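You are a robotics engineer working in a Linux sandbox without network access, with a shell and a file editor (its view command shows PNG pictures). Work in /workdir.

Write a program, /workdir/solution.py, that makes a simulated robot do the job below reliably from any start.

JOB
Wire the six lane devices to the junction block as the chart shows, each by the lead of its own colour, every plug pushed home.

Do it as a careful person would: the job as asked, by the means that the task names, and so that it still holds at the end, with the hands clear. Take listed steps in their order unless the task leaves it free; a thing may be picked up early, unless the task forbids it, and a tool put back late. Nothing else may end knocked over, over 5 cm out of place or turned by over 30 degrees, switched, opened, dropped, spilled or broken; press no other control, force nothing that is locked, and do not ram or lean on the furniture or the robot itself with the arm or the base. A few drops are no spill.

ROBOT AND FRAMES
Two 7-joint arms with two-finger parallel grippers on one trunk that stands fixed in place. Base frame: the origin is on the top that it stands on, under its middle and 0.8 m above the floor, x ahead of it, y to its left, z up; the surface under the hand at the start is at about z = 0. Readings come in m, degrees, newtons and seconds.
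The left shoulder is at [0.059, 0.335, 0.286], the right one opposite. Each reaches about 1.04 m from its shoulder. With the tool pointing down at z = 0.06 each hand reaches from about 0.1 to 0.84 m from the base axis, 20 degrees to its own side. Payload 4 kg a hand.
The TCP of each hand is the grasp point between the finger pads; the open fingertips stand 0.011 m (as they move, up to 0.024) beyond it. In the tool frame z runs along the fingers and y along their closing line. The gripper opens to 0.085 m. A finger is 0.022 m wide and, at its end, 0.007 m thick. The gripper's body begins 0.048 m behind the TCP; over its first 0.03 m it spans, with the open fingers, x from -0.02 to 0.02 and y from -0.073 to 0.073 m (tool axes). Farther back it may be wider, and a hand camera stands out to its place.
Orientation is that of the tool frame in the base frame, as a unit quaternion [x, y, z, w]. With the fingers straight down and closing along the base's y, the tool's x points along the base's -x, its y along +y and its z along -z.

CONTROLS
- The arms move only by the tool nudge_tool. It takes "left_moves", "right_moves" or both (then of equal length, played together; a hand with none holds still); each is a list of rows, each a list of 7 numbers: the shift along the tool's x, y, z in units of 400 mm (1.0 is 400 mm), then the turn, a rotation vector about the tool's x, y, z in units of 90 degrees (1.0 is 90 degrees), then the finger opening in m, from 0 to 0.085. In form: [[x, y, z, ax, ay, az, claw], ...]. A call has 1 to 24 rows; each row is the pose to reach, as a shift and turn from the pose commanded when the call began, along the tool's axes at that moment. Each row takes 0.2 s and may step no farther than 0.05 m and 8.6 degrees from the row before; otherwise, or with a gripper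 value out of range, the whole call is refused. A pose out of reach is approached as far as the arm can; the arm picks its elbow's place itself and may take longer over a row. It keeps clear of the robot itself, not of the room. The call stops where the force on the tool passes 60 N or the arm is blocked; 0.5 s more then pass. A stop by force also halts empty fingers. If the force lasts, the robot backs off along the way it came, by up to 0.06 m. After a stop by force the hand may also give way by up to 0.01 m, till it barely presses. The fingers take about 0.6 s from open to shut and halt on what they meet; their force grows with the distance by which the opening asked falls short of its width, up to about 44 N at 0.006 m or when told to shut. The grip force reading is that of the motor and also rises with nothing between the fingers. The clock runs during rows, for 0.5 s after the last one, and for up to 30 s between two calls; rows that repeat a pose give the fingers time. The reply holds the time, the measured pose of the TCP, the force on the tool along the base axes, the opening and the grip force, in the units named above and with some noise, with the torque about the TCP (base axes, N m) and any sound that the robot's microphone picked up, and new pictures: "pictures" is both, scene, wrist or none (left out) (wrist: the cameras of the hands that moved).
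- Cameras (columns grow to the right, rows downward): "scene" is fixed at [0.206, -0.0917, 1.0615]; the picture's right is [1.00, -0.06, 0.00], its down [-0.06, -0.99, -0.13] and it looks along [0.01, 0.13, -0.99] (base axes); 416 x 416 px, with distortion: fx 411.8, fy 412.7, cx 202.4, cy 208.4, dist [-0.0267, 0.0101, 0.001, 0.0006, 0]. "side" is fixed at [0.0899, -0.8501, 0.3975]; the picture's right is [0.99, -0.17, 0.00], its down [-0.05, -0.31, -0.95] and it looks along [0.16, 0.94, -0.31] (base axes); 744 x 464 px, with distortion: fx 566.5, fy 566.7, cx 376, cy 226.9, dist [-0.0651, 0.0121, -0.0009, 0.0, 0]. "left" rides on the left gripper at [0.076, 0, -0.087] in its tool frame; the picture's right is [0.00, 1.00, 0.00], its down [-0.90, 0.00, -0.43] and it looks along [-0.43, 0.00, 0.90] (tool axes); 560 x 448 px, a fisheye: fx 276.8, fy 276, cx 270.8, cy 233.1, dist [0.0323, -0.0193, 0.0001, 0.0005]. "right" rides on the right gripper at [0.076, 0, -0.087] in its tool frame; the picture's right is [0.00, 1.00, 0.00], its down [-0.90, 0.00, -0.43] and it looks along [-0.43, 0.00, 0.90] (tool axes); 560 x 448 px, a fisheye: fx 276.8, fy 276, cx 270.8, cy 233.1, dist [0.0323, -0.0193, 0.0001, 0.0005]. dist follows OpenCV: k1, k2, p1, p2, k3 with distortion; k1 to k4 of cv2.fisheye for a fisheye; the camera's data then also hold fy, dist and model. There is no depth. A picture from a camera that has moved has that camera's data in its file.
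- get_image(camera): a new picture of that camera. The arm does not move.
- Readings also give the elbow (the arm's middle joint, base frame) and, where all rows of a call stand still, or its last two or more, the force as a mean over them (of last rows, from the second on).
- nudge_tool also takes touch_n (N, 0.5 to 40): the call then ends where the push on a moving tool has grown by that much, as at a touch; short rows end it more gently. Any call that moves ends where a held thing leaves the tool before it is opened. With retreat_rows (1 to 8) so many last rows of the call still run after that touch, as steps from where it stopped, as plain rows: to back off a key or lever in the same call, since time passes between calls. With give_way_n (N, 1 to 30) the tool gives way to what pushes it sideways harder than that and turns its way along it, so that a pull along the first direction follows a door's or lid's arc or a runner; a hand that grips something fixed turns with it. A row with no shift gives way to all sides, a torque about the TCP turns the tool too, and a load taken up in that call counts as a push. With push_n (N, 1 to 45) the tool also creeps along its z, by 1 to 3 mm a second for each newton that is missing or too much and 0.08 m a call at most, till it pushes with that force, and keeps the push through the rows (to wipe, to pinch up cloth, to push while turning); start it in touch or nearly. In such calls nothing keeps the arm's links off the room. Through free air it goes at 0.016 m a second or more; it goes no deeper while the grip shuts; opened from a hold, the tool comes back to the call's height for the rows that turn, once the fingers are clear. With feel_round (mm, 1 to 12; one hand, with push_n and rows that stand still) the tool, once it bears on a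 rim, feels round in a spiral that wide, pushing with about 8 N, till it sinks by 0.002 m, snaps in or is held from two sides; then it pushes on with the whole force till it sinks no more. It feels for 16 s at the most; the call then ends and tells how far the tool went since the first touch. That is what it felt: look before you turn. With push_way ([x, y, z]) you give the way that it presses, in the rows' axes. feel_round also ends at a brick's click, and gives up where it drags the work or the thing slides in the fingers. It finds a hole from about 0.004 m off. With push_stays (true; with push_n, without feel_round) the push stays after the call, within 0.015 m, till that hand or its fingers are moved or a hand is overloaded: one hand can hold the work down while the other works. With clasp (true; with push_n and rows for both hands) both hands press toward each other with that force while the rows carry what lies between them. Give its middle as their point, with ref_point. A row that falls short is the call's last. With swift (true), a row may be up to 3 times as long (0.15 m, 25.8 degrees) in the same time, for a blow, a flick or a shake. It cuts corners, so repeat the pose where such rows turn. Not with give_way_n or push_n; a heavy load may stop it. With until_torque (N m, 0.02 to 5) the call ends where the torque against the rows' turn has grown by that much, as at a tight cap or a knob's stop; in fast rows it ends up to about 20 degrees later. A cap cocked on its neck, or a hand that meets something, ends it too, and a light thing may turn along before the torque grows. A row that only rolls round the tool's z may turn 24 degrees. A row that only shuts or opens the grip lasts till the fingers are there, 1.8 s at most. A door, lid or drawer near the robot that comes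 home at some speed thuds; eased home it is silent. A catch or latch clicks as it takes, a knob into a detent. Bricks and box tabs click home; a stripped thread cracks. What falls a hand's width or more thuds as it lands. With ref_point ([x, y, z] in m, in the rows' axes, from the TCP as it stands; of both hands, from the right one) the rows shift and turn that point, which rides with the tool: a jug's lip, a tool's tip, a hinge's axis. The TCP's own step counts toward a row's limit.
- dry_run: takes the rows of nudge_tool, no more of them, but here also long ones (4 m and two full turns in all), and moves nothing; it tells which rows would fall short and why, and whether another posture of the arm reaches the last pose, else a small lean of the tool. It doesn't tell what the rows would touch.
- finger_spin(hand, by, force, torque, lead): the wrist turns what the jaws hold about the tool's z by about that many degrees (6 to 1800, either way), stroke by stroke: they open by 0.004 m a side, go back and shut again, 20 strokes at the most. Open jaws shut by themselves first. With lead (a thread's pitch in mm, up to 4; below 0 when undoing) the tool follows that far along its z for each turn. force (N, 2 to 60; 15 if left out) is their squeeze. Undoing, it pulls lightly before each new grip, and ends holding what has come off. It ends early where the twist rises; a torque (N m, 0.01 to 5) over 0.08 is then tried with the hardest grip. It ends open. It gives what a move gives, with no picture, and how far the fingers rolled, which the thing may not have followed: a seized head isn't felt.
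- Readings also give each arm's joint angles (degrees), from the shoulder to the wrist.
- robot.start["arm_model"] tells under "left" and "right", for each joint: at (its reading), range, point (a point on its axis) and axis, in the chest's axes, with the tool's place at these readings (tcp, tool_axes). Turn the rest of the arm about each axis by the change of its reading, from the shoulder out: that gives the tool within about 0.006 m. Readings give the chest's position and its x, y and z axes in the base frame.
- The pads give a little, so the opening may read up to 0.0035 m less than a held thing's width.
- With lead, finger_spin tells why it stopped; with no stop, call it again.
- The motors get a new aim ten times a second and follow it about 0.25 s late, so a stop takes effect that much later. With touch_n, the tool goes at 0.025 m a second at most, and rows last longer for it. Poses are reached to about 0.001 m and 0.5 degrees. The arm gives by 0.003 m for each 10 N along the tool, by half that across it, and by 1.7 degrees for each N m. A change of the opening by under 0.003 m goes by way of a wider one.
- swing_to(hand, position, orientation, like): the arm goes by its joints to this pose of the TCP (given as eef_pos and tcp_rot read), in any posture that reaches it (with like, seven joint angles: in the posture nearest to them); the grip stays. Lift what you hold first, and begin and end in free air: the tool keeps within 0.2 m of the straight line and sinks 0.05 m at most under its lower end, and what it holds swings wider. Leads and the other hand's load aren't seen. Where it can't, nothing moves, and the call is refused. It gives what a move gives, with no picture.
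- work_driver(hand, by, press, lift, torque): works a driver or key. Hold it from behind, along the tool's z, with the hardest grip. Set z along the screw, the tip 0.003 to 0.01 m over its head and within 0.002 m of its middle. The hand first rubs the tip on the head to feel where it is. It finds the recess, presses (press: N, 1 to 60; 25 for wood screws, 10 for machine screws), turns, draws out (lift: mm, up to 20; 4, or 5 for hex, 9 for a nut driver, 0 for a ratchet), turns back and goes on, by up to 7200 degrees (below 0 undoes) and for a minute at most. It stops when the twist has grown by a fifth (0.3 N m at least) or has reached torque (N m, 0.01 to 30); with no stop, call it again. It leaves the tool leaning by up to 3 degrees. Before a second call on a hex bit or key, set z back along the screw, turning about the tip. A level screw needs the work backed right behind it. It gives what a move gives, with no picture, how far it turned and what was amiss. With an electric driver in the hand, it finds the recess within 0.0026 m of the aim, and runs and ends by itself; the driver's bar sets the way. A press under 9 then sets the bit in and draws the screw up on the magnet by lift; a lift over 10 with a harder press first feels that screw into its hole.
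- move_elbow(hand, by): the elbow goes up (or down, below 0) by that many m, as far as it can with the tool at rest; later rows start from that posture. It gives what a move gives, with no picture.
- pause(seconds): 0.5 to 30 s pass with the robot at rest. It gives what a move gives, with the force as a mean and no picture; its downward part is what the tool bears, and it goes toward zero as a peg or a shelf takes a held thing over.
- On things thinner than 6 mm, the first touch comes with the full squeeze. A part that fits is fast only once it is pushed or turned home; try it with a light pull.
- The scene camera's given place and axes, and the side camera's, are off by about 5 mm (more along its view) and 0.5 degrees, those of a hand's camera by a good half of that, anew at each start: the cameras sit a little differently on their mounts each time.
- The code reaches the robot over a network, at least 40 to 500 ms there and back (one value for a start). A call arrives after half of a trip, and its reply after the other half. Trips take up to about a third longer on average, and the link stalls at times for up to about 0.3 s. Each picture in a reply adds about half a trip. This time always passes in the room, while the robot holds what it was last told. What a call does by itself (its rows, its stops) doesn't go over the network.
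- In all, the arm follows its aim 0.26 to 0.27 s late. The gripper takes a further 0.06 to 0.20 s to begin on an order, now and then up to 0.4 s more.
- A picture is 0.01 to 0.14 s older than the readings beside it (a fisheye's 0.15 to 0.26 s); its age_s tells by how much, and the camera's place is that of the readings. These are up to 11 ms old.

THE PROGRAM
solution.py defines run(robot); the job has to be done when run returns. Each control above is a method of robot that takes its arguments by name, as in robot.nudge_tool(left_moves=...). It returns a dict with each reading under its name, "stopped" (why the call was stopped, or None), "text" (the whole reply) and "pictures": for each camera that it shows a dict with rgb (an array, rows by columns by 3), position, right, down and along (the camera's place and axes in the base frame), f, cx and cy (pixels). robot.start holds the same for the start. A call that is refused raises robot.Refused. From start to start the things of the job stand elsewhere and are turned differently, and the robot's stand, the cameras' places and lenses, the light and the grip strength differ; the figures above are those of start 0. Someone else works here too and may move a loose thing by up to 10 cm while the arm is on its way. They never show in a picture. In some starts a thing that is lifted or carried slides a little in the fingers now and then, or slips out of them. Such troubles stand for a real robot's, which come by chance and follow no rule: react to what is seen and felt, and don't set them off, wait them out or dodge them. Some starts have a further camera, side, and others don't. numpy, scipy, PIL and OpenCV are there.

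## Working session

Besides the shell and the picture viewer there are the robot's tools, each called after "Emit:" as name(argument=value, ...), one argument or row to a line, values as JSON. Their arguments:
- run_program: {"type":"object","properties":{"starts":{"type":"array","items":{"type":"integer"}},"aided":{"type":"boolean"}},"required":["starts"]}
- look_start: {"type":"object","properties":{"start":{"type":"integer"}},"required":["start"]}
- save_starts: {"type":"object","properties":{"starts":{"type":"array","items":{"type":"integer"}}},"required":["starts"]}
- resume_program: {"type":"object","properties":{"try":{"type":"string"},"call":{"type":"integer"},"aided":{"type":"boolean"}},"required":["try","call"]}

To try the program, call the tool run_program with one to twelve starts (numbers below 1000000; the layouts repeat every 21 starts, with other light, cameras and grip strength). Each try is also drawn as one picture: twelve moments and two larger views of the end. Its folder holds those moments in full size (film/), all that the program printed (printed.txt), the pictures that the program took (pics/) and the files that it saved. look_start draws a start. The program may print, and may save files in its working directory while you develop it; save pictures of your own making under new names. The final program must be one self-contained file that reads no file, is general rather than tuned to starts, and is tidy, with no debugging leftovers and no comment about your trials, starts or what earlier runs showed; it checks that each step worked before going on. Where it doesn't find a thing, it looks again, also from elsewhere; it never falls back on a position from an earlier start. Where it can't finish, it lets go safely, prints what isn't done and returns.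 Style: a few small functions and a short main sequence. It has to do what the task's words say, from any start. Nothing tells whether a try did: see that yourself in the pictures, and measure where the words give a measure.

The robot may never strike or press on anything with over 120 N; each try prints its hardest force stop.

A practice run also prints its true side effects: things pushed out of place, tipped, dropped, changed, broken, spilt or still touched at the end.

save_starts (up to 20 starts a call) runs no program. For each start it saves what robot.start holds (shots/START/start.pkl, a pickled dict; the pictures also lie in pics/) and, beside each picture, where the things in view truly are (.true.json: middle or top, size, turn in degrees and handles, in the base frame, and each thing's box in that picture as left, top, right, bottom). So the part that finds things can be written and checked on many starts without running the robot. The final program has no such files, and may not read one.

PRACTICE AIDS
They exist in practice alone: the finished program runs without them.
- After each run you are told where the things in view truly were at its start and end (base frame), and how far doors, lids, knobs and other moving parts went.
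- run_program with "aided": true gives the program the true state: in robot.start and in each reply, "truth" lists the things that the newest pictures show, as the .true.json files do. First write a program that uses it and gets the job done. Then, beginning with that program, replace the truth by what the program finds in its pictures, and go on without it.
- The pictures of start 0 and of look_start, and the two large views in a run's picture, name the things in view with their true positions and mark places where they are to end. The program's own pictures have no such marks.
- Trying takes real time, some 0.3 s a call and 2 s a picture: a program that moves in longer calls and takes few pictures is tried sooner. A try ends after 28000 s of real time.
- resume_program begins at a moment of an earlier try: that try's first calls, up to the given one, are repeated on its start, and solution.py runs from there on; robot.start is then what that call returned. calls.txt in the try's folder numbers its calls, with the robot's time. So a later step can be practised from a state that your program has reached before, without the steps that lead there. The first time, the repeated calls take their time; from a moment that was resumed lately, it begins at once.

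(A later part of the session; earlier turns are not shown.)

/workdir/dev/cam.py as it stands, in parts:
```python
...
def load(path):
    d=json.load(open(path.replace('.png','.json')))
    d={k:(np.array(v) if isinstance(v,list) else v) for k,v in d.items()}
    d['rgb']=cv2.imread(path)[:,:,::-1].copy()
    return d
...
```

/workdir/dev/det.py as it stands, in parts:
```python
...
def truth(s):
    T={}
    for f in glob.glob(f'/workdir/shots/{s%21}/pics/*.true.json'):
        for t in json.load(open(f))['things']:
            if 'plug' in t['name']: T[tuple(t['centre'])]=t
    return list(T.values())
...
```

```bash
cd /workdir; cat src/c_plugs.py src/d_arms.py; cat dev/log_hook.py; sed -n '/^def run/,$p' solution.py | head -150; nproc; free -g
```

```text
# ---------------------------------------------------------------- plugs
# A plug's pose is (x, y, z, yaw, pitch) of its body's middle; its own x runs from the boot to the pin.

def plug_edges():
    """Samples along the edges of the body and the sides of the boot: point, way, two face normals, radius."""
    x, y, z = np.eye(3)
    edges = [(a * x + 6 * (s * y + t * z), x, s * y, t * z, 2) for a in (-12, -6, 0, 6, 12) for s in (-1, 1) for t in (-1, 1)]
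    for u, v in ((y, z), (z, y)):
        edges += [(14 * s * x + 6 * t * v + a * u, u, s * x, t * v, 2) for s in (-1, 1) for t in (-1, 1)
                  for a in ((-4.5, -1.5, 1.5, 4.5) if s > 0 else (-5.8, 5.8))]
    edges += [(-a * x, s * x, 0 * x, 0 * x, 4.7 - (a - 16) * 0.16) for a in (20, 23, 26) for s in (-1, 1)]
    point, way, first, second, radius = (np.array(column, float) for column in zip(*edges))
    return point / 1000, way, first, second, radius[:, None] / 1000


EDGES = plug_edges()
TOP = grid([-0.011, -0.004, 0.008], [0.0044, 0, 0], [0, 0.004, 0], 6, 3).reshape(-1, 3)
BOOT = grid([-0.026, -0.001, 0.001], [0.002, 0, 0], [0, 0.002, 0], 3, 2).reshape(-1, 3)


def on_plugs(poses, points):
    """Points in plugs' own axes, in the base frame: one row for each pose."""
    return points @ turn(poses[:, 3], poses[:, 4]).as_matrix().transpose(0, 2, 1) + poses[:, None, :3]


def outline(view, poses, margin):
    """The colours `margin` inside and outside the outline of a plug at each pose, and which samples count."""
    point, way, first, second, radius = EDGES
    sight = unit(turn(poses[:, 3], poses[:, 4]).inv().apply(view.eye - poses[:, :3])[:, None] - point)
    normal = unit(np.cross(way, sight))
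    normal *= np.where((normal * (first + second)).sum(-1, keepdims=True) < 0, -1, 1)
    counts = (sight * first).sum(-1) * (sight * second).sum(-1) <= 0
    return *(view.colours(on_plugs(poses, point + normal * (radius + side * margin))) for side in (-1, 1)), counts


def edge_scores(view, poses, margin):
    inside, outside, counts = outline(view, poses, margin)
    contrast = np.linalg.norm(np.sqrt(inside + 4) - np.sqrt(outside + 4), axis=-1)
    return (counts * contrast / (contrast + 1.5)).sum(1) / counts.sum(1)


def fit_plug(view, pose, spread, rounds=6, score=edge_scores):
    """The pose near `pose` whose outline lies best on the picture's edges."""
    random, pixel = np.random.default_rng(0), np.linalg.norm(pose[:3] - view.eye) / view.picture["f"]
    best = pose
    for shrink in 0.6 ** np.arange(rounds):
        poses = np.vstack([best, best + shrink * np.asarray(spread) * random.normal(size=(120, 5))])
        scores = score(view, poses, max(1.3 * pixel, 0.6 * shrink * max(spread[:3])))
        best = poses[scores.argmax()]
    return best


def judge_plug(view, pose):
    """(colour, trust from 0 to 1) of the plug that the picture may show at this pose."""
    poses, pixel = pose[None], np.linalg.norm(pose[:3] - view.eye) / view.picture["f"]
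    top, boot = (view.colours(on_plugs(poses, points))[0] for points in (TOP, BOOT))
    _, outside, counts = outline(view, poses, 0.004)
    body, ground = np.median(top, 0), np.median(outside[counts], 0)
    costs = colour_costs(body, ground)
    apart = np.linalg.norm(np.sqrt(body) - np.sqrt(ground)) + np.clip(ground.min() - 215, 0, 20) / 10
    uneven = np.linalg.norm(np.sqrt(top) - np.sqrt(body), axis=1).mean() / (apart + 1)
    dark = np.median(boot.max(1)) / (ground.max() + 1)
    edge = edge_scores(view, poses, 1.5 * pixel)[0]
    DEBUG['judge'] = (edge, costs.min(), apart, uneven, dark, body, ground)
    doubts = np.clip([1.4 - costs.min(), apart - 0.7, 1.4 - 2 * uneven, 3.2 - 3.3 * dark], 0, 1)
    return COLOURS[costs.argmin()], edge * doubts.prod()


def spots_on_bench(view, rail):
    """Places in front of the rail where something thicker than a cord stands out from the bench."""
    points = place(rail, grid([0, 0.6, 0.012], [0, -0.002, 0], [-0.002, 0, 0], 600, 200))
    image = view.colours(points).astype(np.uint8)
    odd = np.linalg.norm(np.sqrt(image + 4.0) - np.sqrt(cv2.medianBlur(image, 25) + 4.0), axis=-1).astype(np.float32)
    odd = cv2.GaussianBlur(cv2.morphologyEx(odd, cv2.MORPH_OPEN, np.ones((3, 3))), (0, 0), 2.5)
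    near = np.linalg.norm((points - view.eye)[..., :2], axis=-1) < 1.5 * view.eye[2]
    peaks = (odd == maximum_filter(odd, 9)) & (odd > 0.7) & near & view.shows(points)
    peaks[:4] = False
    return points[peaks][np.argsort(-odd[peaks])[:40]]


def plug_at(view, spot):
    """The best guess at a plug lying on the bench with its body or its boot at this spot."""
    poses = np.array([[spot[0], spot[1], 0.008, yaw, 0] for yaw in range(-180, 180, 15)], float)
    shifts = np.array([[along, across, 0] for along in (-8, -4, 0, 4, 8, 18, 22) for across in (-3, 0, 3)]) / 1000
    poses = np.c_[on_plugs(poses, shifts).reshape(-1, 3), np.repeat(poses[:, 3:], len(shifts), 0)]
    dark = view.colours(on_plugs(poses, BOOT)).max(2).mean(1)
    scores = edge_scores(view, poses, 0.0025) * (1 - 0.3 * np.minimum(dark / np.percentile(dark, 75), 1))
    facing = np.cos(np.radians(poses[:, 3] - poses[scores.argmax(), 3]))
    fits = [fit_plug(view, poses[(scores * among).argmax()], [0.003, 0.003, 0, 8, 0], 5) for among in (facing > 0, facing < 0)]
    return max((Plug(pose, *judge_plug(view, pose)) for pose in fits), key=lambda plug: plug.trust)


# ---------------------------------------------------------------- arms

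class Arms:
    """Moves the hands to poses in the base frame and keeps the newest readings."""

    def __init__(self, robot):
        self.robot, self.reply = robot, robot.start
        self.aim = {hand: self.pose(hand) for hand in HANDS}
        self.opening = {hand: 0.085 for hand in HANDS}

    def read(self, hand, name):
        return np.array(self.reply[f"{hand}_{name}"])

    def pose(self, hand):
        return self.read(hand, "eef_pos"), Rotation.from_quat(self.read(hand, "tcp_rot"))

    def move(self, goals, step=0.035, rest=0, pictures="none", **options):
        """Take hands straight to {hand: (position, orientation)}; True if nothing cut the move short."""
        ways = {hand: np.r_[self.aim[hand][1].inv().apply(position - self.aim[hand][0]),
                            (self.aim[hand][1].inv() * orientation).as_rotvec(degrees=True)]
                for hand, (position, orientation) in goals.items()}
        count = max(max(np.linalg.norm(way[:3]) / step, np.linalg.norm(way[3:]) / 7) for way in ways.values())
        if count > 18:
            half = {hand: ((self.aim[hand][0] + goals[hand][0]) / 2,
                           self.aim[hand][1] * Rotation.from_rotvec(way[3:] / 2, degrees=True)) for hand, way in ways.items()}
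            return self.move(half, step, **options) and self.move(goals, step, rest, pictures, **options)
        shares = np.r_[np.linspace(0, 1, int(count) + 2)[1:], np.ones(rest)]
        rows = {f"{hand}_moves": [[*map(float, share * way / ([0.4] * 3 + [90] * 3)), self.opening[hand]] for share in shares]
                for hand, way in ways.items()}
        self.reply = self.robot.nudge_tool(**rows, pictures=pictures, **options)
        done = not self.reply["stopped"] and "out of reach" not in self.reply["text"]
        self.aim.update(goals if done else {hand: self.pose(hand) for hand in goals})
        return done




import pickle as _pk, time as _tm
class _Log:
    def __init__(s, robot):
        s._r = robot; s.start = robot.start; s.Refused = robot.Refused; s.log = [('start', {}, robot.start)]
    def __getattr__(s, name):
        f = getattr(s._r, name)
        def call(**k):
            o = f(**k); s.log.append((name, k, o)); return o
        return call
_run = run
def run(robot):
    global LOG
    LOG = r = _Log(robot); t = _tm.time()
    try: _run(r)
    finally:
        _pk.dump(r.log, open('log.pkl', 'wb')); print('real time', round(_tm.time() - t), 'cpu', round(_tm.process_time()))
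def run(robot):
    arms=Arms(robot); A=np.array
    for h,s in HANDS.items():
        o=robot.swing_to(hand=h,position=[0.36,s*0.2,0.2],orientation=list(tool(0,10).as_quat()),like=[-25,25,-65,125,35,50,120])
        print(o['t'],o[h+'_joint angles'],o[h+'_elbow'],o[h+'_eef_pos']); arms.reply=o; arms.aim[h]=arms.pose(h)
    print(robot.dry_run(left_moves=[[0.1/0.4,0.1/0.4,0.17/0.4,0,0,0,0.03]]))
    print(robot.dry_run(left_moves=[[0,0,0.1/0.4,0,0,0,0.03]]))
    for h,(x,y,yaw),sy,off in [('left',(0.425,0.002,-17),0.045,(0,0)),('left',(0.380,0.340,1),0.27,(0.003,0)),('right',(0.407,-0.181,-8),-0.21,(0,-0.003)),('left',(0.35,0.198,18),0.2,(-0.003,0.003))]:
        arms.opening[h]=0.024
        arms.move({h:(A([x,y,0.08]),tool(yaw))},rest=2,pictures='wrist'); show(arms.reply,h,'hover')
        arms.move({h:(A([x,y,0.03]),tool(yaw))},rest=1,touch_n=8); show(arms.reply,h,'down')
        arms.opening[h]=0; arms.move({h:arms.aim[h]},rest=1); show(arms.reply,h,'shut')
        z=arms.pose(h)[0][2]+0.022
        arms.move({h:(A([x,y,0.085]),tool(yaw))})
        arms.move({h:(A([0.455,sy,0.085]),tool())})
        goal=A([0.467,sy+off[0],z+off[1]])
        arms.move({h:(goal,tool())},step=0.01,rest=2,pictures='wrist'); show(arms.reply,h,'pre'); print(goal,arms.reply[h+'_joint angles'])
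        o=arms.reply=robot.nudge_tool(**{h+'_moves':[[0,0,0,0,0,0,0]]*5},push_n=18,push_way=[-1,0,0],feel_round=5,pictures='wrist'); show(o,h,'push')
        for k in range(7 if off==(0.003,0) else 1):
            o=arms.reply=robot.nudge_tool(**{h+'_moves':[[0.004/0.4,0,0,0,0,0,0]]*3}); show(o,h,'pull')
        o=arms.reply=robot.nudge_tool(**{h+'_moves':[[0,0,0,0,0,0,0.024]]*2}); show(o,h,'open')
        arms.opening[h]=0.024; arms.aim[h]=arms.pose(h)
        arms.move({h:(arms.aim[h][0]+[-0.005,0,0.05],tool())}); show(arms.reply,h,'up')
        arms.move({h:(A([0.44,HANDS[h]*0.22-0.04,0.2]),tool())},rest=1,pictures='wrist'); print(arms.reply[h+'_joint angles'])


import pickle as _pk, time as _tm
class _Log:
    def __init__(s, robot):
        s._r = robot; s.start = robot.start; s.Refused = robot.Refused; s.log = [('start', {}, robot.start)]
    def __getattr__(s, name):
        f = getattr(s._r, name)
        def call(**k):
            o = f(**k); s.log.append((name, k, o)); return o
        return call
_run = run
def run(robot):
    global LOG
    LOG = r = _Log(robot); t = _tm.time()
    try: _run(r)
    finally:
        _pk.dump(r.log, open('log.pkl', 'wb')); print('real time', round(_tm.time() - t), 'cpu', round(_tm.process_time()))
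2
               total        used        free      shared  buff/cache   available
Mem:               3           0           3           0           0           3
Swap:              0           0           0
```

```bash
cd /workdir; cat dev/det.py dev/close.py dev/cal.py dev/mont.py; cat runs/007_start4/printed.txt | head -80; ls runs/007_start4 runs/007_start4/pics runs/007_start4/film; ls shots/4 shots/4/pics; head -c 1500 shots/4/pics/*left*.true.json
```

```text
import sys,pickle,time,json,glob; sys.path.insert(0,'/workdir/dev'); sys.path.insert(0,'/workdir')
from solution import *
from mont import mont
np.set_printoptions(precision=2,suppress=True,linewidth=170)
def truth(s):
    T={}
    for f in glob.glob(f'/workdir/shots/{s%21}/pics/*.true.json'):
        for t in json.load(open(f))['things']:
            if 'plug' in t['name']: T[tuple(t['centre'])]=t
    return list(T.values())
def draw(v,plugs,thr=0.15):
    im=cv2.resize(v.picture['rgb'],None,fx=1.5,fy=1.5).copy()
    for p in plugs:
        if p.trust<thr: continue
        q=v.pixels(on_plugs(p.pose[None],np.array([[-16,-8,8],[16,-8,8],[26,0,0],[16,8,8],[-16,8,8]])/1000))[0]*1.5
        cv2.polylines(im,[q.round().astype(np.int32)],True,(0,255,255),1); cv2.putText(im,f'{p.colour[:3]}{p.trust*100:.0f}',tuple((q[2]+[-15,14]).astype(int)),0,0.45,(0,255,0),1)
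    return im[:440,:,::-1]
if __name__=='__main__':
  C=pickle.load(open('/workdir/dev/cal.pkl','rb')); ims=[]
  for s in C:
    log=pickle.load(open(f'/workdir/runs/006_start{s}/log.pkl','rb')); r,m=C[s]; T=truth(s)
    for i in (2,7):
      for h in HANDS:
        v=View(log[i][2]['pictures'][h],m[h]); t=time.time()
        P=[];txt=[]
        for sp in spots_on_bench(v,r):
            p=plug_at(v,sp); P.append(p)
            d=[np.linalg.norm(p.pose[:2]-x['centre'][:2]) for x in T]; k=np.argmin(d); dy=(p.pose[3]-T[k]['yaw']-90+180)%360-180
            if d[k]<0.006: txt.append(f"{p.colour[:3]}{p.trust*100:.0f}"+('' if T[k]['name'].startswith(p.colour) and abs(dy)<8 else f'!{dy:.0f}'))
            elif p.trust>0.1: txt.append(f'({p.colour[:3]}{p.trust*100:.0f})')
        print(s,i,h[0],len(P),f'{time.time()-t:.1f}s',' '.join(txt))
        if s in (8,16) and i==7: ims.append(draw(v,P))
  mont(ims,'/tmp/m1.png',2,0.9)
import sys,pickle,time,json,glob; sys.path.insert(0,'/workdir/dev'); sys.path.insert(0,'/workdir')
from solution import *
from mont import mont
np.set_printoptions(precision=4,suppress=True,linewidth=170)
M={'left':np.array([0.0069,0.0023,-0.001,0.0133,-0.002,-0.0018]),'right':np.array([-0.0019,0.0021,-0.0015,-0.0007,0.0055,0.0009])}
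def crop(v,pose,r=75,k=2.5):
    c=v.pixels(pose[:3]).astype(int); im=cv2.resize(v.picture['rgb'][c[1]-r:c[1]+r,c[0]-r:c[0]+r],None,fx=k,fy=k,interpolation=cv2.INTER_CUBIC).copy()
    point,way,first,second,radius=EDGES
    sight=unit(turn(pose[3],pose[4]).inv().apply(v.eye-pose[:3])-point); n=unit(np.cross(way,sight)); n*=np.where((n*(first+second)).sum(-1,keepdims=True)<0,-1,1)
    ok=(sight*first).sum(-1)*(sight*second).sum(-1)<=0
    for q in ((v.pixels(on_plugs(pose[None],point+n*radius))[0][ok]-c+r+0.5)*k-0.5): cv2.circle(im,tuple(q.round().astype(int)),1,(0,255,255),-1)
    return im[:,:,::-1]
if __name__=='__main__':
  log=pickle.load(open('runs/007_start4/log.pkl','rb')); ims=[[],[]]
  for n,k,o in log[1:]:
    for h,p in o.get('pictures',{}).items():
        v=View(p,M[h]); t=np.array(o[h+'_eef_pos']); R=Rotation.from_quat(o[h+'_tcp_rot'])
        yaw=np.degrees(np.arctan2(*(-R.as_matrix()[1::-1,0])))
        if 0.075<t[2]<0.09:
            pl=plug_at(v,t); pose=fit_plug(v,pl.pose,[0.001,0.001,0,2,0]); p2=fit_plug(v,pose,[0.001,0.001,0.001,2,3],8); print('hover',pl.pose,pose,p2,judge_plug(v,pose)); ims[0].append(crop(v,pose)); last=pose
        elif o[h+'_gripper_width']<0.02 and 'push_n' not in k:
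            e=np.r_[t+R.apply(rel),yaw,0]
            pose=fit_plug(v,e,[0.002,0,0,0,0]); p2=fit_plug(v,pose,[0.002,0,0.002,0,4],8)
            print('hand',pose-e,p2-e,edge_scores(v,np.array([e,pose,p2]),0.0006),judge_plug(v,pose)); ims[1].append(crop(v,pose))
    for h in HANDS:
        if h+'_moves' in k and k[h+'_moves'][0][6]==0 and not np.any(k[h+'_moves'][-1][:6]) and 'push_n' not in k:
            rel=Rotation.from_quat(o[h+'_tcp_rot']).inv().apply(last[:3]-o[h+'_eef_pos']); print('rel',rel); rel[1]=0
  mont(ims[0]+ims[1],'/tmp/m1.png',4,1)
import sys,pickle,time; sys.path.insert(0,'/workdir/dev'); sys.path.insert(0,'/workdir')
from solution import *
import cam
from mont import mont
np.set_printoptions(precision=4,suppress=True,linewidth=170)
out={}; ims=[]
for s in (0,8,9,16,19):
    log=pickle.load(open(f'/workdir/runs/006_start{s}/log.pkl','rb'))
    rail=max((find_rail(View(log[2][2]['pictures'][h])) for h in HANDS),key=lambda f:f[0])[1]
    for use in ([2,3,4,5,6],[3,4,5],[2,4,5]):
        pics=[(h,log[i][2]['pictures'][h]) for i in use for h in HANDS]
        r,m=rail,{h:np.zeros(6) for h in HANDS}
        for reach in (0.012,0.003):
            r,m,sup=adjust(pics,r,m,reach)
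        print(s,use,r,m['left'],m['right'],sup)
        out.setdefault(s,(r,m))
    r,m=out[s]
    v=View(log[-1][2]['pictures']['right'],m['right'])
    t=np.radians(15)
    g=place(r,grid([0.072+0.25*np.sin(t),0.23,0.105+0.25*np.cos(t)],[0,-0.001,0],[-0.001*np.sin(t),0,-0.001*np.cos(t)],460,270))
    ims.append(v.colours(g).astype(np.uint8)[:,:,::-1])
    if s==9:
        v=View(log[-1][2]['pictures']['left'],m['left']); ims.append(v.colours(g).astype(np.uint8)[:,:,::-1])
mont(ims,'/tmp/m1.png',3,1)
pickle.dump(out,open('/workdir/dev/cal.pkl','wb'))
import sys, cv2, numpy as np
def mont(files, out, cols, scale=1.0):
    ims=[cv2.imread(f) if isinstance(f,str) else f for f in files]
    ims=[i for i in ims if i is not None]
    h=max(i.shape[0] for i in ims); w=max(i.shape[1] for i in ims)
    rows=(len(ims)+cols-1)//cols
    M=np.zeros((rows*h,cols*w,3),np.uint8)
    for k,i in enumerate(ims):
        M[(k//cols)*h:(k//cols)*h+i.shape[0],(k%cols)*w:(k%cols)*w+i.shape[1]]=i
    if scale!=1: M=cv2.resize(M,None,fx=scale,fy=scale,interpolation=cv2.INTER_AREA if scale<1 else cv2.INTER_CUBIC)
    cv2.imwrite(out,M)
if __name__=='__main__':
    mont(sys.argv[4:],sys.argv[1],int(sys.argv[2]),float(sys.argv[3]))
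2.4 [-32.6, 16.5, -71.7, 123.1, 30.1, 47.5, 122.7] [0.1515, 0.4001, 0.6909] [0.3598, 0.2005, 0.1997]
5.2 [-32.4, 15.9, -71.2, 123.2, 29.5, 47.1, 123.3] [0.1462, -0.3951, 0.6921] [0.3596, -0.2003, 0.2]
{'stopped': None, 'text': 'left hand would fall short: row 1 (row 1: joint 4 at its end (1 is at the shoulder); short by 0.082 m and 0.0 degrees; no clear posture reaches the last pose from here; it does with the tool turned by [-10.0, 11.0, -2.0] degrees about the base axes)', 'left hand would fall short': 'row 1 (row 1: joint 4 at its end (1 is at the shoulder); short by 0.082 m and 0.0 degrees; no clear posture reaches the last pose from here; it does with the tool turned by [-10.0, 11.0, -2.0] degrees about the base axes)', 'pictures': {}}
{'stopped': None, 'text': 'every row is in reach', 'every row is in reach': '', 'pictures': {}}
hover 8.9 [0.4238, -0.0001, 0.0801] F [0.0, 0.4, -0.3] 0.0241 0.0  
down 12.2 [0.4245, 0.0012, 0.0307] F [0.7, 0.3, 0.6] 0.0241 0.1  
shut 14.0 [0.4245, 0.001, 0.031] F [0.2, 0.3, 0.1] 0.016 20.8  
pre 19.0 [0.4671, 0.0432, 0.0533] F [0.5, -0.9, -1.0] 0.016 21.0  
[0.467 0.045 0.053] [8.0, 53.2, -47.3, 93.8, 46.6, 54.4, 107.7]
push 23.7 [0.4841, 0.0439, 0.054] F [0.2, 0.5, -0.7] 0.016 20.6 stopped in row 5 (left hand): it sank and bears again, or is held from two sides; the commanded pose is now the measured one ['the left tool went since the first touch: [0.0077, -0.0006, 0.0012]', 'heard: snap', 'stopped in row 5 (left hand): it sank and bears again, or is held from two sides; the commanded pose is now the measured one']
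pull 25.4 [0.4839, 0.044, 0.0539] F [5.9, -1.5, -2.6] 0.016 20.8  
open 27.4 [0.4839, 0.044, 0.0538] F [-0.7, -0.4, -1.2] 0.0242 0.1  
up 28.8 [0.4756, 0.0454, 0.1052] F [-0.2, 0.2, -0.1] 0.0242 0.1  
[-19.5, 33.5, -62.1, 101.8, 32.0, 65.1, 127.1]
hover 33.7 [0.3769, 0.3398, 0.081] F [-0.3, 0.5, 0.6] 0.0242 0.1  
down 37.1 [0.3761, 0.3403, 0.0294] F [-0.6, 0.0, 0.4] 0.0242 0.0  
shut 38.6 [0.3762, 0.3404, 0.0295] F [-0.4, 0.0, 0.3] 0.0158 20.4  
pre 43.8 [0.4615, 0.2736, 0.052] F [0.0, -0.5, 0.1] 0.0158 20.7  
[0.467  0.273  0.0515] [-23.9, 46.5, -48.4, 111.8, 49.0, 45.6, 126.7]
push 49.9 [0.4798, 0.2701, 0.0528] F [-1.9, 0.2, -0.7] 0.0158 20.6 stopped in row 5 (left hand): it sank and bears again, or is held from two sides; the commanded pose is now the measured one ['the left tool went since the first touch: [0.0097, -0.0037, 0.0014]', 'heard: snap', 'stopped in row 5 (left hand): it sank and bears again, or is held from two sides; the commanded pose is now the measured one']
pull 51.6 [0.4797, 0.2701, 0.0526] F [7.7, 0.0, -6.1] 0.0158 21.0  
pull 53.2 [0.4774, 0.2701, 0.0529] F [9.5, -0.6, -4.5] 0.0158 20.7  
pull 54.7 [0.4681, 0.2705, 0.0541] F [0.2, -0.4, 0.5] 0.0158 21.0  ['heard: pop']
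pull 56.3 [0.4643, 0.2706, 0.0548] F [-0.2, 0.3, -0.5] 0.0158 21.3  
pull 57.8 [0.4598, 0.2707, 0.0545] F [-1.0, -0.3, -0.1] 0.0158 21.0  
pull 59.3 [0.4564, 0.2705, 0.0552] F [-0.5, 0.5, -0.6] 0.0158 20.6  
pull 60.8 [0.4518, 0.2708, 0.0551] F [0.6, -0.4, -0.9] 0.0158 20.8  
open 62.4 [0.4517, 0.2708, 0.055] F [0.7, -0.5, 0.3] 0.0241 0.0  
up 63.7 [0.4455, 0.2707, 0.1044] F [-0.9, -0.2, -0.5] 0.0241 0.0  
[-18.5, 33.4, -61.1, 101.7, 32.2, 64.7, 126.9]
hover 67.9 [0.4061, -0.1812, 0.0809] F [0.1, -0.6, 0.1] 0.0242 0.1  
down 71.3 [0.406, -0.1809, 0.0301] F [0.2, 0.2, -0.4] 0.0242 0.0  
shut 72.8 [0.406, -0.1809, 0.0301] F [0.1, 0.0, 0.1] 0.0161 20.8  
pre 77.7 [0.466, -0.2103, 0.0495] F [0.3, 0.4, -0.3] 0.0161 20.8  
[ 0.467  -0.21    0.0491] [-14.4, 47.6, -47.4, 109.0, 48.6, 46.1, 119.7]
push 82.3 [0.4821, -0.2105, 0.052] F [-0.4, -0.7, -1.0] 0.0161 20.5 stopped in row 5 (right hand): it sank and bears again, or is held from two sides; the commanded pose is now the measured one ['the right tool went since the first touch: [0.0094, 0.0001, 0.0025]', 'heard: snap', 'stopped in row 5 (right hand): it sank and bears again, or is held from two sides; the commanded pose is now the measured one']
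pull 84.0 [0.4819, -0.2105, 0.0518] F [6.7, 0.7, -3.6] 0.0161 21.1  
open 86.0 [0.4819, -0.2105, 0.0518] F [-1.1, 0.1, 0.0] 0.0243 0.0  
up 87.3 [0.4735, -0.21, 0.1023] F [0.3, -0.8, 0.0] 0.0243 0.0  
[-33.4, 31.5, -64.2, 105.4, 31.2, 63.8, 138.0]
hover 91.8 [0.3478, 0.1975, 0.0792] F [0.2, -0.6, 0.3] 0.0241 0.0  
down 95.1 [0.3473, 0.1977, 0.0288] F [-0.9, 0.4, 1.0] 0.0241 0.1  
shut 96.8 [0.3474, 0.1978, 0.0289] F [-0.1, 0.0, 0.3] 0.0159 20.5  
pre 102.3 [0.4649, 0.1966, 0.0523] F [-1.1, 0.1, 0.7] 0.0159 21.0  
[0.467  0.197  0.0539] [-12.2, 47.4, -47.1, 108.0, 47.6, 46.9, 118.9]
push 106.3 [0.4816, 0.1992, 0.052] F [-1.1, 0.2, 0.0] 0.0159 21.2 stopped in row 5 (left hand): it sank and bears again, or is held from two sides; the commanded pose is now the measured one ['the left tool went since the first touch: [0.0075, 0.0, 0.0006]', 'heard: snap', 'stopped in row 5 (left hand): it sank and bears again, or is held from two sides; the commanded pose is now the measured one']
pull 108.0 [0.4813, 0.1993, 0.0518] F [7.9, -2.1, -4.9] 0.0159 21.5  
open 110.0 [0.4813, 0.1993, 0.0518] F [-0.5, -0.5, 0.0] 0.0241 0.0  
up 111.3 [0.4738, 0.1974, 0.1023] F [0.0, 0.5, 0.3] 0.0241 0.1  
[-17.9, 32.9, -60.3, 101.3, 31.5, 65.0, 127.2]
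real time 210 cpu 1
runs/007_start4:
calls.txt
film
film.png
log.pkl
pics
printed.txt
solution.py

runs/007_start4/film:
00_0s.png
01_12s.png
02_19s.png
03_31s.png
04_44s.png
05_50s.png
06_63s.png
07_68s.png
08_83s.png
09_95s.png
10_103s.png
11_114s.png

runs/007_start4/pics:
000_left.json
000_left.png
000_right.json
000_right.png
000_scene.json
000_scene.png
000_side.json
000_side.png
006_left.json
006_left.png
012_left.json
012_left.png
014_left.json
014_left.png
019_left.json
019_left.png
021_left.json
021_left.png
027_left.json
027_left.png
029_left.json
029_left.png
042_left.json
042_left.png
043_right.json
043_right.png
050_right.json
050_right.png
051_right.json
051_right.png
056_right.json
056_right.png
058_left.json
058_left.png
064_left.json
064_left.png
066_left.json
066_left.png
071_left.json
071_left.png
shots/4:
pics
start.pkl

shots/4/pics:
000_left.json
000_left.png
000_left.true.json
000_right.json
000_right.png
000_right.true.json
000_scene.json
000_scene.png
000_scene.true.json
000_side.json
000_side.png
000_side.true.json
{"time_s": 0.0, "things": [{"name": "yellow lead", "centre": [0.246, 0.123, 0.004], "corners": [[0.192, 0.076, 0.004], [0.35, 0.115, 0.008], [0.326, 0.19, 0.008], [0.168, 0.122, 0.002]], "top_z": 0.008, "box": [181, -24, 292, 110]}, {"name": "yellow plug", "centre": [0.35, 0.198, 0.008], "size": [0.016, 0.016, 0.054], "yaw": -72.0, "tilt": 90, "foot_top_z": [0.0, 0.016], "box": [287, 87, 307, 128]}, {"name": "yellow plug", "centre": [0.374, 0.122, 0.008], "size": [0.016, 0.016, 0.054], "yaw": -74.0, "tilt": 90, "foot_top_z": [0.0, 0.016], "box": [227, 106, 247, 146]}, {"name": "blue lead", "centre": [0.259, 0.298, 0.003], "corners": [[0.188, 0.269, 0.002], [0.357, 0.26, 0.008], [0.356, 0.34, 0.008], [0.196, 0.328, 0.002]], "top_z": 0.008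, "box": [327, -15, 422, 122]}, {"name": "blue plug", "centre": [0.38, 0.34, 0.008], "size": [0.016, 0.016, 0.054], "yaw": -89.0, "tilt": 90, "foot_top_z": [0.0, 0.016], "box": [389, 117, 409, 157]}, {"name": "blue plug", "centre": [0.382, 0.26, 0.008], "size": [0.016, 0.016, 0.054], "yaw": -89.0, "tilt": 90, "foot_top_z": [0.0, 0.016], "box": [335, 113, 352, 154]}, {"name": "red lead", "centre": [0.32, 0.076, 0.003], "corners": [[0.401, 0.01, 0.008], [0.424, 0.086, 0.008], [0.255, 0.119, 0.002], [0.244, 0.076, 0.002]], "top_z": 0.008, "box": [155, 25, 245, 167]}, {"name": "red plug", "centre": [0.448, 0.079, 0.008], "size": [0.016, 0.016, 0.054], "yaw": -107.0, "tilt": 90, "foot_top_z": [0.0, 0.016], "box": [198, 163, 216, 200]}, {"name": "re
```

View /workdir/start0/pics/000_scene.png

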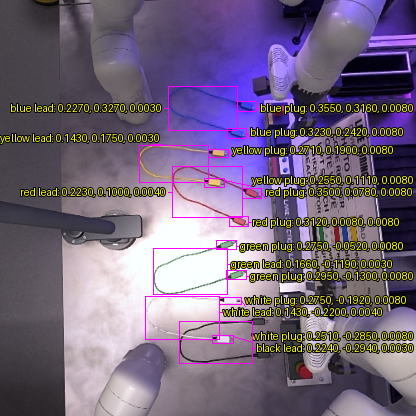

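```bash
cd /workdir; P=runs/007_start4/pics; python3 dev/mont.py /tmp/m1.png 3 0.9 $P/006_left.png $P/012_left.png $P/014_left.png $P/019_left.png $P/056_right.png $P/071_left.png; python3 - <<'E'
import sys; sys.path.insert(0,'dev')
from det import *
for s in range(21):
    T=truth(s)
    print(s, ' '.join(f"{t['name'][0]}({t['centre'][0]*100:.0f},{t['centre'][1]*100:.0f},{t['yaw']+90:.0f})" for t in sorted(T,key=lambda t:-t['centre'][1])))
import json
for t in json.load(open('shots/4/pics/000_scene.true.json'))['things']:
    if 'plug' not in t['name'] and 'lead' not in t['name']: print(t)
E
```

```text
0 b(36,32,-23) b(32,24,-23) y(27,19,-11) y(26,11,-11) r(35,8,-28) r(31,1,-28) g(28,-5,14) g(30,-13,15) w(28,-19,-7) w(25,-28,-6)
1 b(40,37,-6) b(40,29,-6) y(35,24,5) y(36,16,5) r(34,10,-7) r(32,2,-7) g(41,-4,1) g(41,-12,1) w(31,-14,16) w(33,-22,16)
2 b(26,31,13) b(29,23,16) y(28,18,-18) y(25,11,-20) r(28,-2,-19) g(34,-8,11) r(25,-10,-19) g(35,-16,11) w(24,-17,-9) w(22,-25,-9)
3 b(34,35,-23) b(30,28,-23) y(28,18,8) y(29,10,8) r(32,6,6) r(32,-2,6) g(32,-6,-4) g(32,-14,-4) w(33,-18,15) w(34,-27,20)
4 b(38,34,1) b(38,26,1) y(35,20,18) y(37,12,16) r(45,8,-17) r(42,0,-17) g(43,-6,-1) w(44,-11,-6) g(43,-14,-2) w(41,-18,-8)
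5 b(30,26,15) b(32,18,15) r(39,6,9) y(30,4,-24) r(40,-2,9) y(27,-3,-24) g(40,-10,-9) w(24,-15,-1) g(39,-18,-9) w(24,-23,-1)
6 b(35,29,30) b(39,22,30) y(25,10,12) y(27,3,12) r(32,-3,-3) g(35,-7,-5) r(32,-11,-4) g(34,-15,-5) w(36,-20,-3) w(35,-28,-3)
7 b(36,37,26) b(40,30,26) y(29,22,8) y(30,14,8) r(32,3,3) g(38,-0,9) r(32,-5,1) g(39,-8,10) w(36,-14,16) w(38,-21,16)
8 b(20,19,24) b(24,11,18) y(30,5,-5) r(33,1,0) y(29,-3,-4) r(33,-7,0) w(23,-15,-24) g(31,-17,18) w(19,-23,-24) g(34,-25,18)
9 b(33,32,37) b(38,26,33) y(33,19,4) r(40,14,-22) y(32,12,-5) r(37,6,-23) g(35,1,-16) g(33,-7,-16) w(31,-19,1) w(31,-27,1)
10 b(41,21,9) b(44,13,17) y(36,13,-14) y(33,5,-17) r(45,2,0) r(45,-6,0) g(39,-11,-2) g(39,-19,-2) w(41,-24,5) w(42,-32,5)
11 b(34,30,16) b(36,22,16) y(44,18,-22) y(41,11,-22) r(38,6,2) r(38,-2,2) g(46,-4,-1) g(45,-12,0) w(41,-18,-2) w(41,-26,-2)
12 b(25,13,-23) y(33,9,-25) b(22,6,-23) y(30,2,-25) r(33,-4,4) r(34,-12,4) g(32,-16,1) w(31,-21,-1) g(32,-24,0) w(31,-29,-1)
13 b(33,25,-34) b(28,19,-34) y(37,13,6) y(38,5,6) r(32,1,8) r(33,-7,8) g(39,-12,1) w(28,-16,-9) g(39,-20,1) w(26,-24,-10)
14 b(33,23,-14) y(40,18,17) b(32,16,-15) y(42,11,17) r(39,6,-2) r(39,-2,-2) g(43,-6,-3) g(42,-14,-3) w(42,-19,22) w(44,-26,22)
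15 b(37,35,-39) b(32,29,-39) y(34,16,-22) r(42,10,-8) y(31,8,-20) r(41,3,-8) g(39,-2,-1) g(39,-10,-1) w(43,-14,5) w(44,-22,5)
16 b(36,32,-15) b(34,25,-15) y(35,12,5) r(42,6,2) y(35,4,9) g(45,2,-4) r(44,-2,1) g(44,-6,-4) w(43,-20,11) w(45,-27,12)
17 b(32,29,21) b(35,22,21) y(36,14,7) y(36,6,7) r(40,1,3) g(33,-5,2) r(40,-7,3) g(33,-13,1) w(39,-23,-6) w(38,-31,-6)
18 b(36,30,-21) b(33,22,-21) y(33,13,13) y(35,5,11) r(37,0,-19) r(35,-7,-18) g(38,-12,6) g(38,-20,6) w(37,-24,-7) w(36,-32,-7)
19 b(30,27,20) b(32,20,21) y(27,14,16) r(33,11,11) y(27,6,19) r(36,3,11) g(34,-1,15) w(24,-6,-13) g(36,-9,15) w(22,-14,-13)
20 b(41,32,-5) b(40,24,-5) y(41,15,-10) y(39,7,-10) r(34,2,16) r(36,-6,16) g(38,-10,1) w(29,-18,8) g(38,-18,1) w(30,-26,6)
```

View /tmp/m1.png

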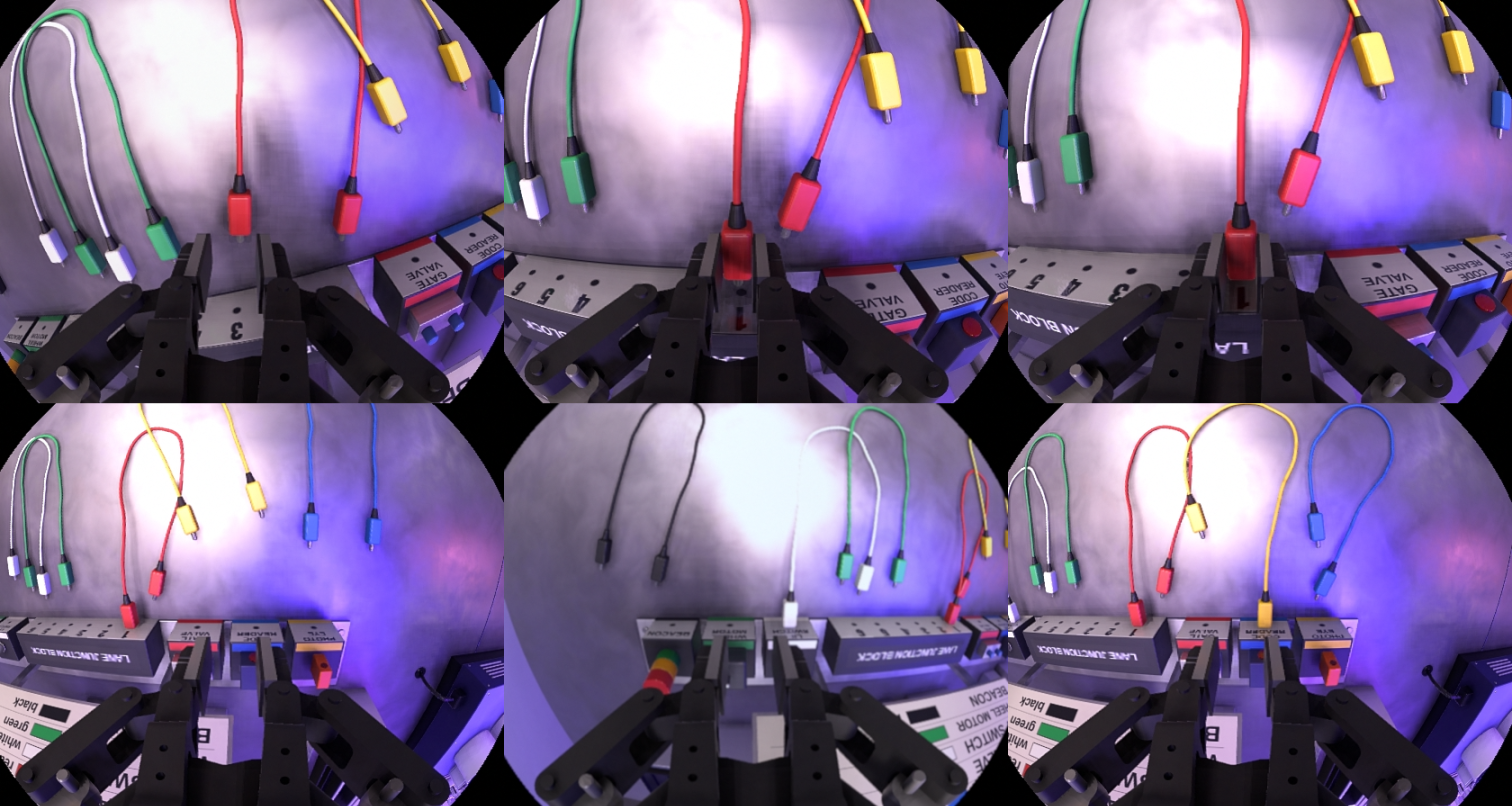

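```bash
cd /workdir; python3 - <<'E'
import pickle,numpy as np
s=pickle.load(open('shots/4/start.pkl','rb'))
print(s.keys())
print(s['arm_model']['left'])
log=pickle.load(open('runs/007_start4/log.pkl','rb'))
for n,k,o in log[10:16]:
    print(n,{a:b for a,b in k.items() if 'moves' not in a}, {a:(b if a!='text' else b[-300:]) for a,b in o.items() if a not in('pictures',) and not a.startswith('right') and not a.startswith('left_') and not a.startswith('chest')})
E
sed -n '/^def run/,/^import pickle/p' runs/006_start0/solution.py
```

```text
dict_keys(['stopped', 'text', 't', 'left_eef_pos', 'left_tcp_rot', 'left_ft_force', 'left_torque', 'left_gripper_width', 'left_grasp_force', 'left_joint angles', 'left_elbow', 'right_eef_pos', 'right_tcp_rot', 'right_ft_force', 'right_torque', 'right_gripper_width', 'right_grasp_force', 'right_joint angles', 'right_elbow', 'chest position', 'chest axes', 'pictures', 'arm_model'])
{'at': [-4.84, 19.64, -40.07, 92.44, 13.09, 72.72, 142.52], 'range': [[-175.0, 175.0], [-126.0, 126.0], [-175.0, 175.0], [2.0, 145.0], [-175.0, 175.0], [-117.0, 117.0], [-175.0, 175.0]], 'point': [[0.06, 0.33, -0.1283], [0.0595, 0.3354, 0.0], [0.1295, 0.3477, 0.1982], [0.1965, 0.3484, 0.3977], [0.351, 0.2221, 0.3372], [0.4311, 0.1604, 0.3057], [0.431, 0.1602, 0.1382]], 'axis': [[0.0, 0.0, -1.0], [-0.0843, 0.9964, 0.0], [0.335, 0.0283, 0.9418], [0.5396, 0.8137, -0.2164], [0.7575, -0.5813, -0.2971], [0.6088, 0.7933, -0.0001], [-0.0001, 0.0, -1.0]], 'slides': [False, False, False, False, False, False, False], 'tcp': [0.431, 0.1602, -0.0038], 'tool_axes': [[-1.0, 0.0004, 0.0001], [0.0004, 1.0, 0.0], [-0.0001, 0.0, -1.0]]}
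nudge_tool {'pictures': 'wrist'} {'stopped': None, 'text': "h: 0.0853\nright_grasp_force: 0.1\nright_joint angles: [-32.4, 16.0, -71.2, 123.1, 29.5, 47.2, 123.4]\nright_elbow: [0.1476, -0.3992, 0.6906]\nleft joints allow a turn about the tool's z of: [80.0, -360.0]\nchest position: [-0.0, 0.0, 0.286]\nchest axes: [[1.0, 0.0, 0.0], [0.0, 1.0, 0.0], [0.0, 0.0, 1.0]]", 't': 19.0, "left joints allow a turn about the tool's z of": [80.0, -360.0]}
nudge_tool {'push_n': 18, 'push_way': [-1, 0, 0], 'feel_round': 5, 'pictures': 'wrist'} {'stopped': 'stopped in row 5 (left hand): it sank and bears again, or is held from two sides; the commanded pose is now the measured one', 'text': ' left tool went since the first touch: [0.0077, -0.0006, 0.0012]\nchest position: [-0.0, 0.0, 0.286]\nchest axes: [[1.0, 0.0, 0.0], [0.0, 1.0, 0.0], [0.0, 0.0, 1.0]]\nheard: snap\nstopped in row 5 (left hand): it sank and bears again, or is held from two sides; the commanded pose is now the measured one', 't': 23.7, "left joints allow a turn about the tool's z of": [70.0, -360.0], 'the left tool went since the first touch': [0.0077, -0.0006, 0.0012], 'heard': 'snap', 'stopped in row 5 (left hand)': 'it sank and bears again, or is held from two sides; the commanded pose is now the measured one'}
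nudge_tool {} {'stopped': None, 'text': "h: 0.0853\nright_grasp_force: 0.1\nright_joint angles: [-32.4, 16.0, -71.2, 123.1, 29.5, 47.2, 123.4]\nright_elbow: [0.1476, -0.3992, 0.6906]\nleft joints allow a turn about the tool's z of: [70.0, -360.0]\nchest position: [-0.0, 0.0, 0.286]\nchest axes: [[1.0, 0.0, 0.0], [0.0, 1.0, 0.0], [0.0, 0.0, 1.0]]", 't': 25.4, "left joints allow a turn about the tool's z of": [70.0, -360.0]}
nudge_tool {} {'stopped': None, 'text': "h: 0.0853\nright_grasp_force: 0.1\nright_joint angles: [-32.4, 16.0, -71.2, 123.1, 29.5, 47.2, 123.4]\nright_elbow: [0.1476, -0.3992, 0.6906]\nleft joints allow a turn about the tool's z of: [70.0, -360.0]\nchest position: [-0.0, 0.0, 0.286]\nchest axes: [[1.0, 0.0, 0.0], [0.0, 1.0, 0.0], [0.0, 0.0, 1.0]]", 't': 27.4, "left joints allow a turn about the tool's z of": [70.0, -360.0]}
nudge_tool {'pictures': 'none'} {'stopped': None, 'text': "h: 0.0853\nright_grasp_force: 0.0\nright_joint angles: [-32.4, 16.0, -71.2, 123.1, 29.5, 47.2, 123.4]\nright_elbow: [0.1476, -0.3992, 0.6906]\nleft joints allow a turn about the tool's z of: [80.0, -360.0]\nchest position: [-0.0, 0.0, 0.286]\nchest axes: [[1.0, 0.0, 0.0], [0.0, 1.0, 0.0], [0.0, 0.0, 1.0]]", 't': 28.8, "left joints allow a turn about the tool's z of": [80.0, -360.0]}
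nudge_tool {'pictures': 'wrist'} {'stopped': None, 'text': "53\nright_grasp_force: 0.1\nright_joint angles: [-32.4, 16.0, -71.2, 123.1, 29.5, 47.2, 123.4]\nright_elbow: [0.1476, -0.3992, 0.6906]\nleft joints allow a turn about the tool's z of: [80.0, -360.0]\nchest position: [-0.0, 0.0, 0.286]\nchest axes: [[1.0, 0.0001, 0.0], [-0.0001, 1.0, 0.0], [0.0, 0.0, 1.0]]", 't': 31.0, "left joints allow a turn about the tool's z of": [80.0, -360.0]}
def run(robot):
    arms=Arms(robot)
    arms.move({h:(np.array([0.32,s*0.2,arms.aim[h][0][2]]),tool()) for h,s in HANDS.items()})
    arms.move({h:(np.array([0.32,s*0.2,0.17]),tool(0,18)) for h,s in HANDS.items()},rest=3,pictures='wrist')
    f=[find_rail(View(arms.reply['pictures'][h])) for h in HANDS]
    if abs(f[0][1]-f[1][1])[:2].max()>0.03: print('DISAGREE',f); return
    rail=(f[0][1]+f[1][1])/2
    for x,y,z,yaw,lean in [(-0.06,0.17,0.08,0,12),(-0.07,0.2,0.07,30,8),(-0.07,0.2,0.07,-30,8),(-0.05,0.24,0.06,0,0),(-0.05,0.2,0.2,0,0),(-0.08,0.2,0.38,0,35)]:
        ok=arms.move({h:(place(rail,[x,s*y,z]),tool(rail[2]+yaw*s,lean)) for h,s in HANDS.items()},rest=3,pictures='wrist')
        if not ok: print(x,y,z,yaw,lean,[l for l in arms.reply['text'].split('\n') if 'reach' in l or 'stop' in l])
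    print(f)


import pickle as _pk, time as _tm
def run(robot):
    global LOG
    LOG = r = _Log(robot); t = _tm.time()
    try: _run(r)
    finally:
        _pk.dump(r.log, open('log.pkl', 'wb')); print('real time', round(_tm.time() - t), 'cpu', round(_tm.process_time()))
```

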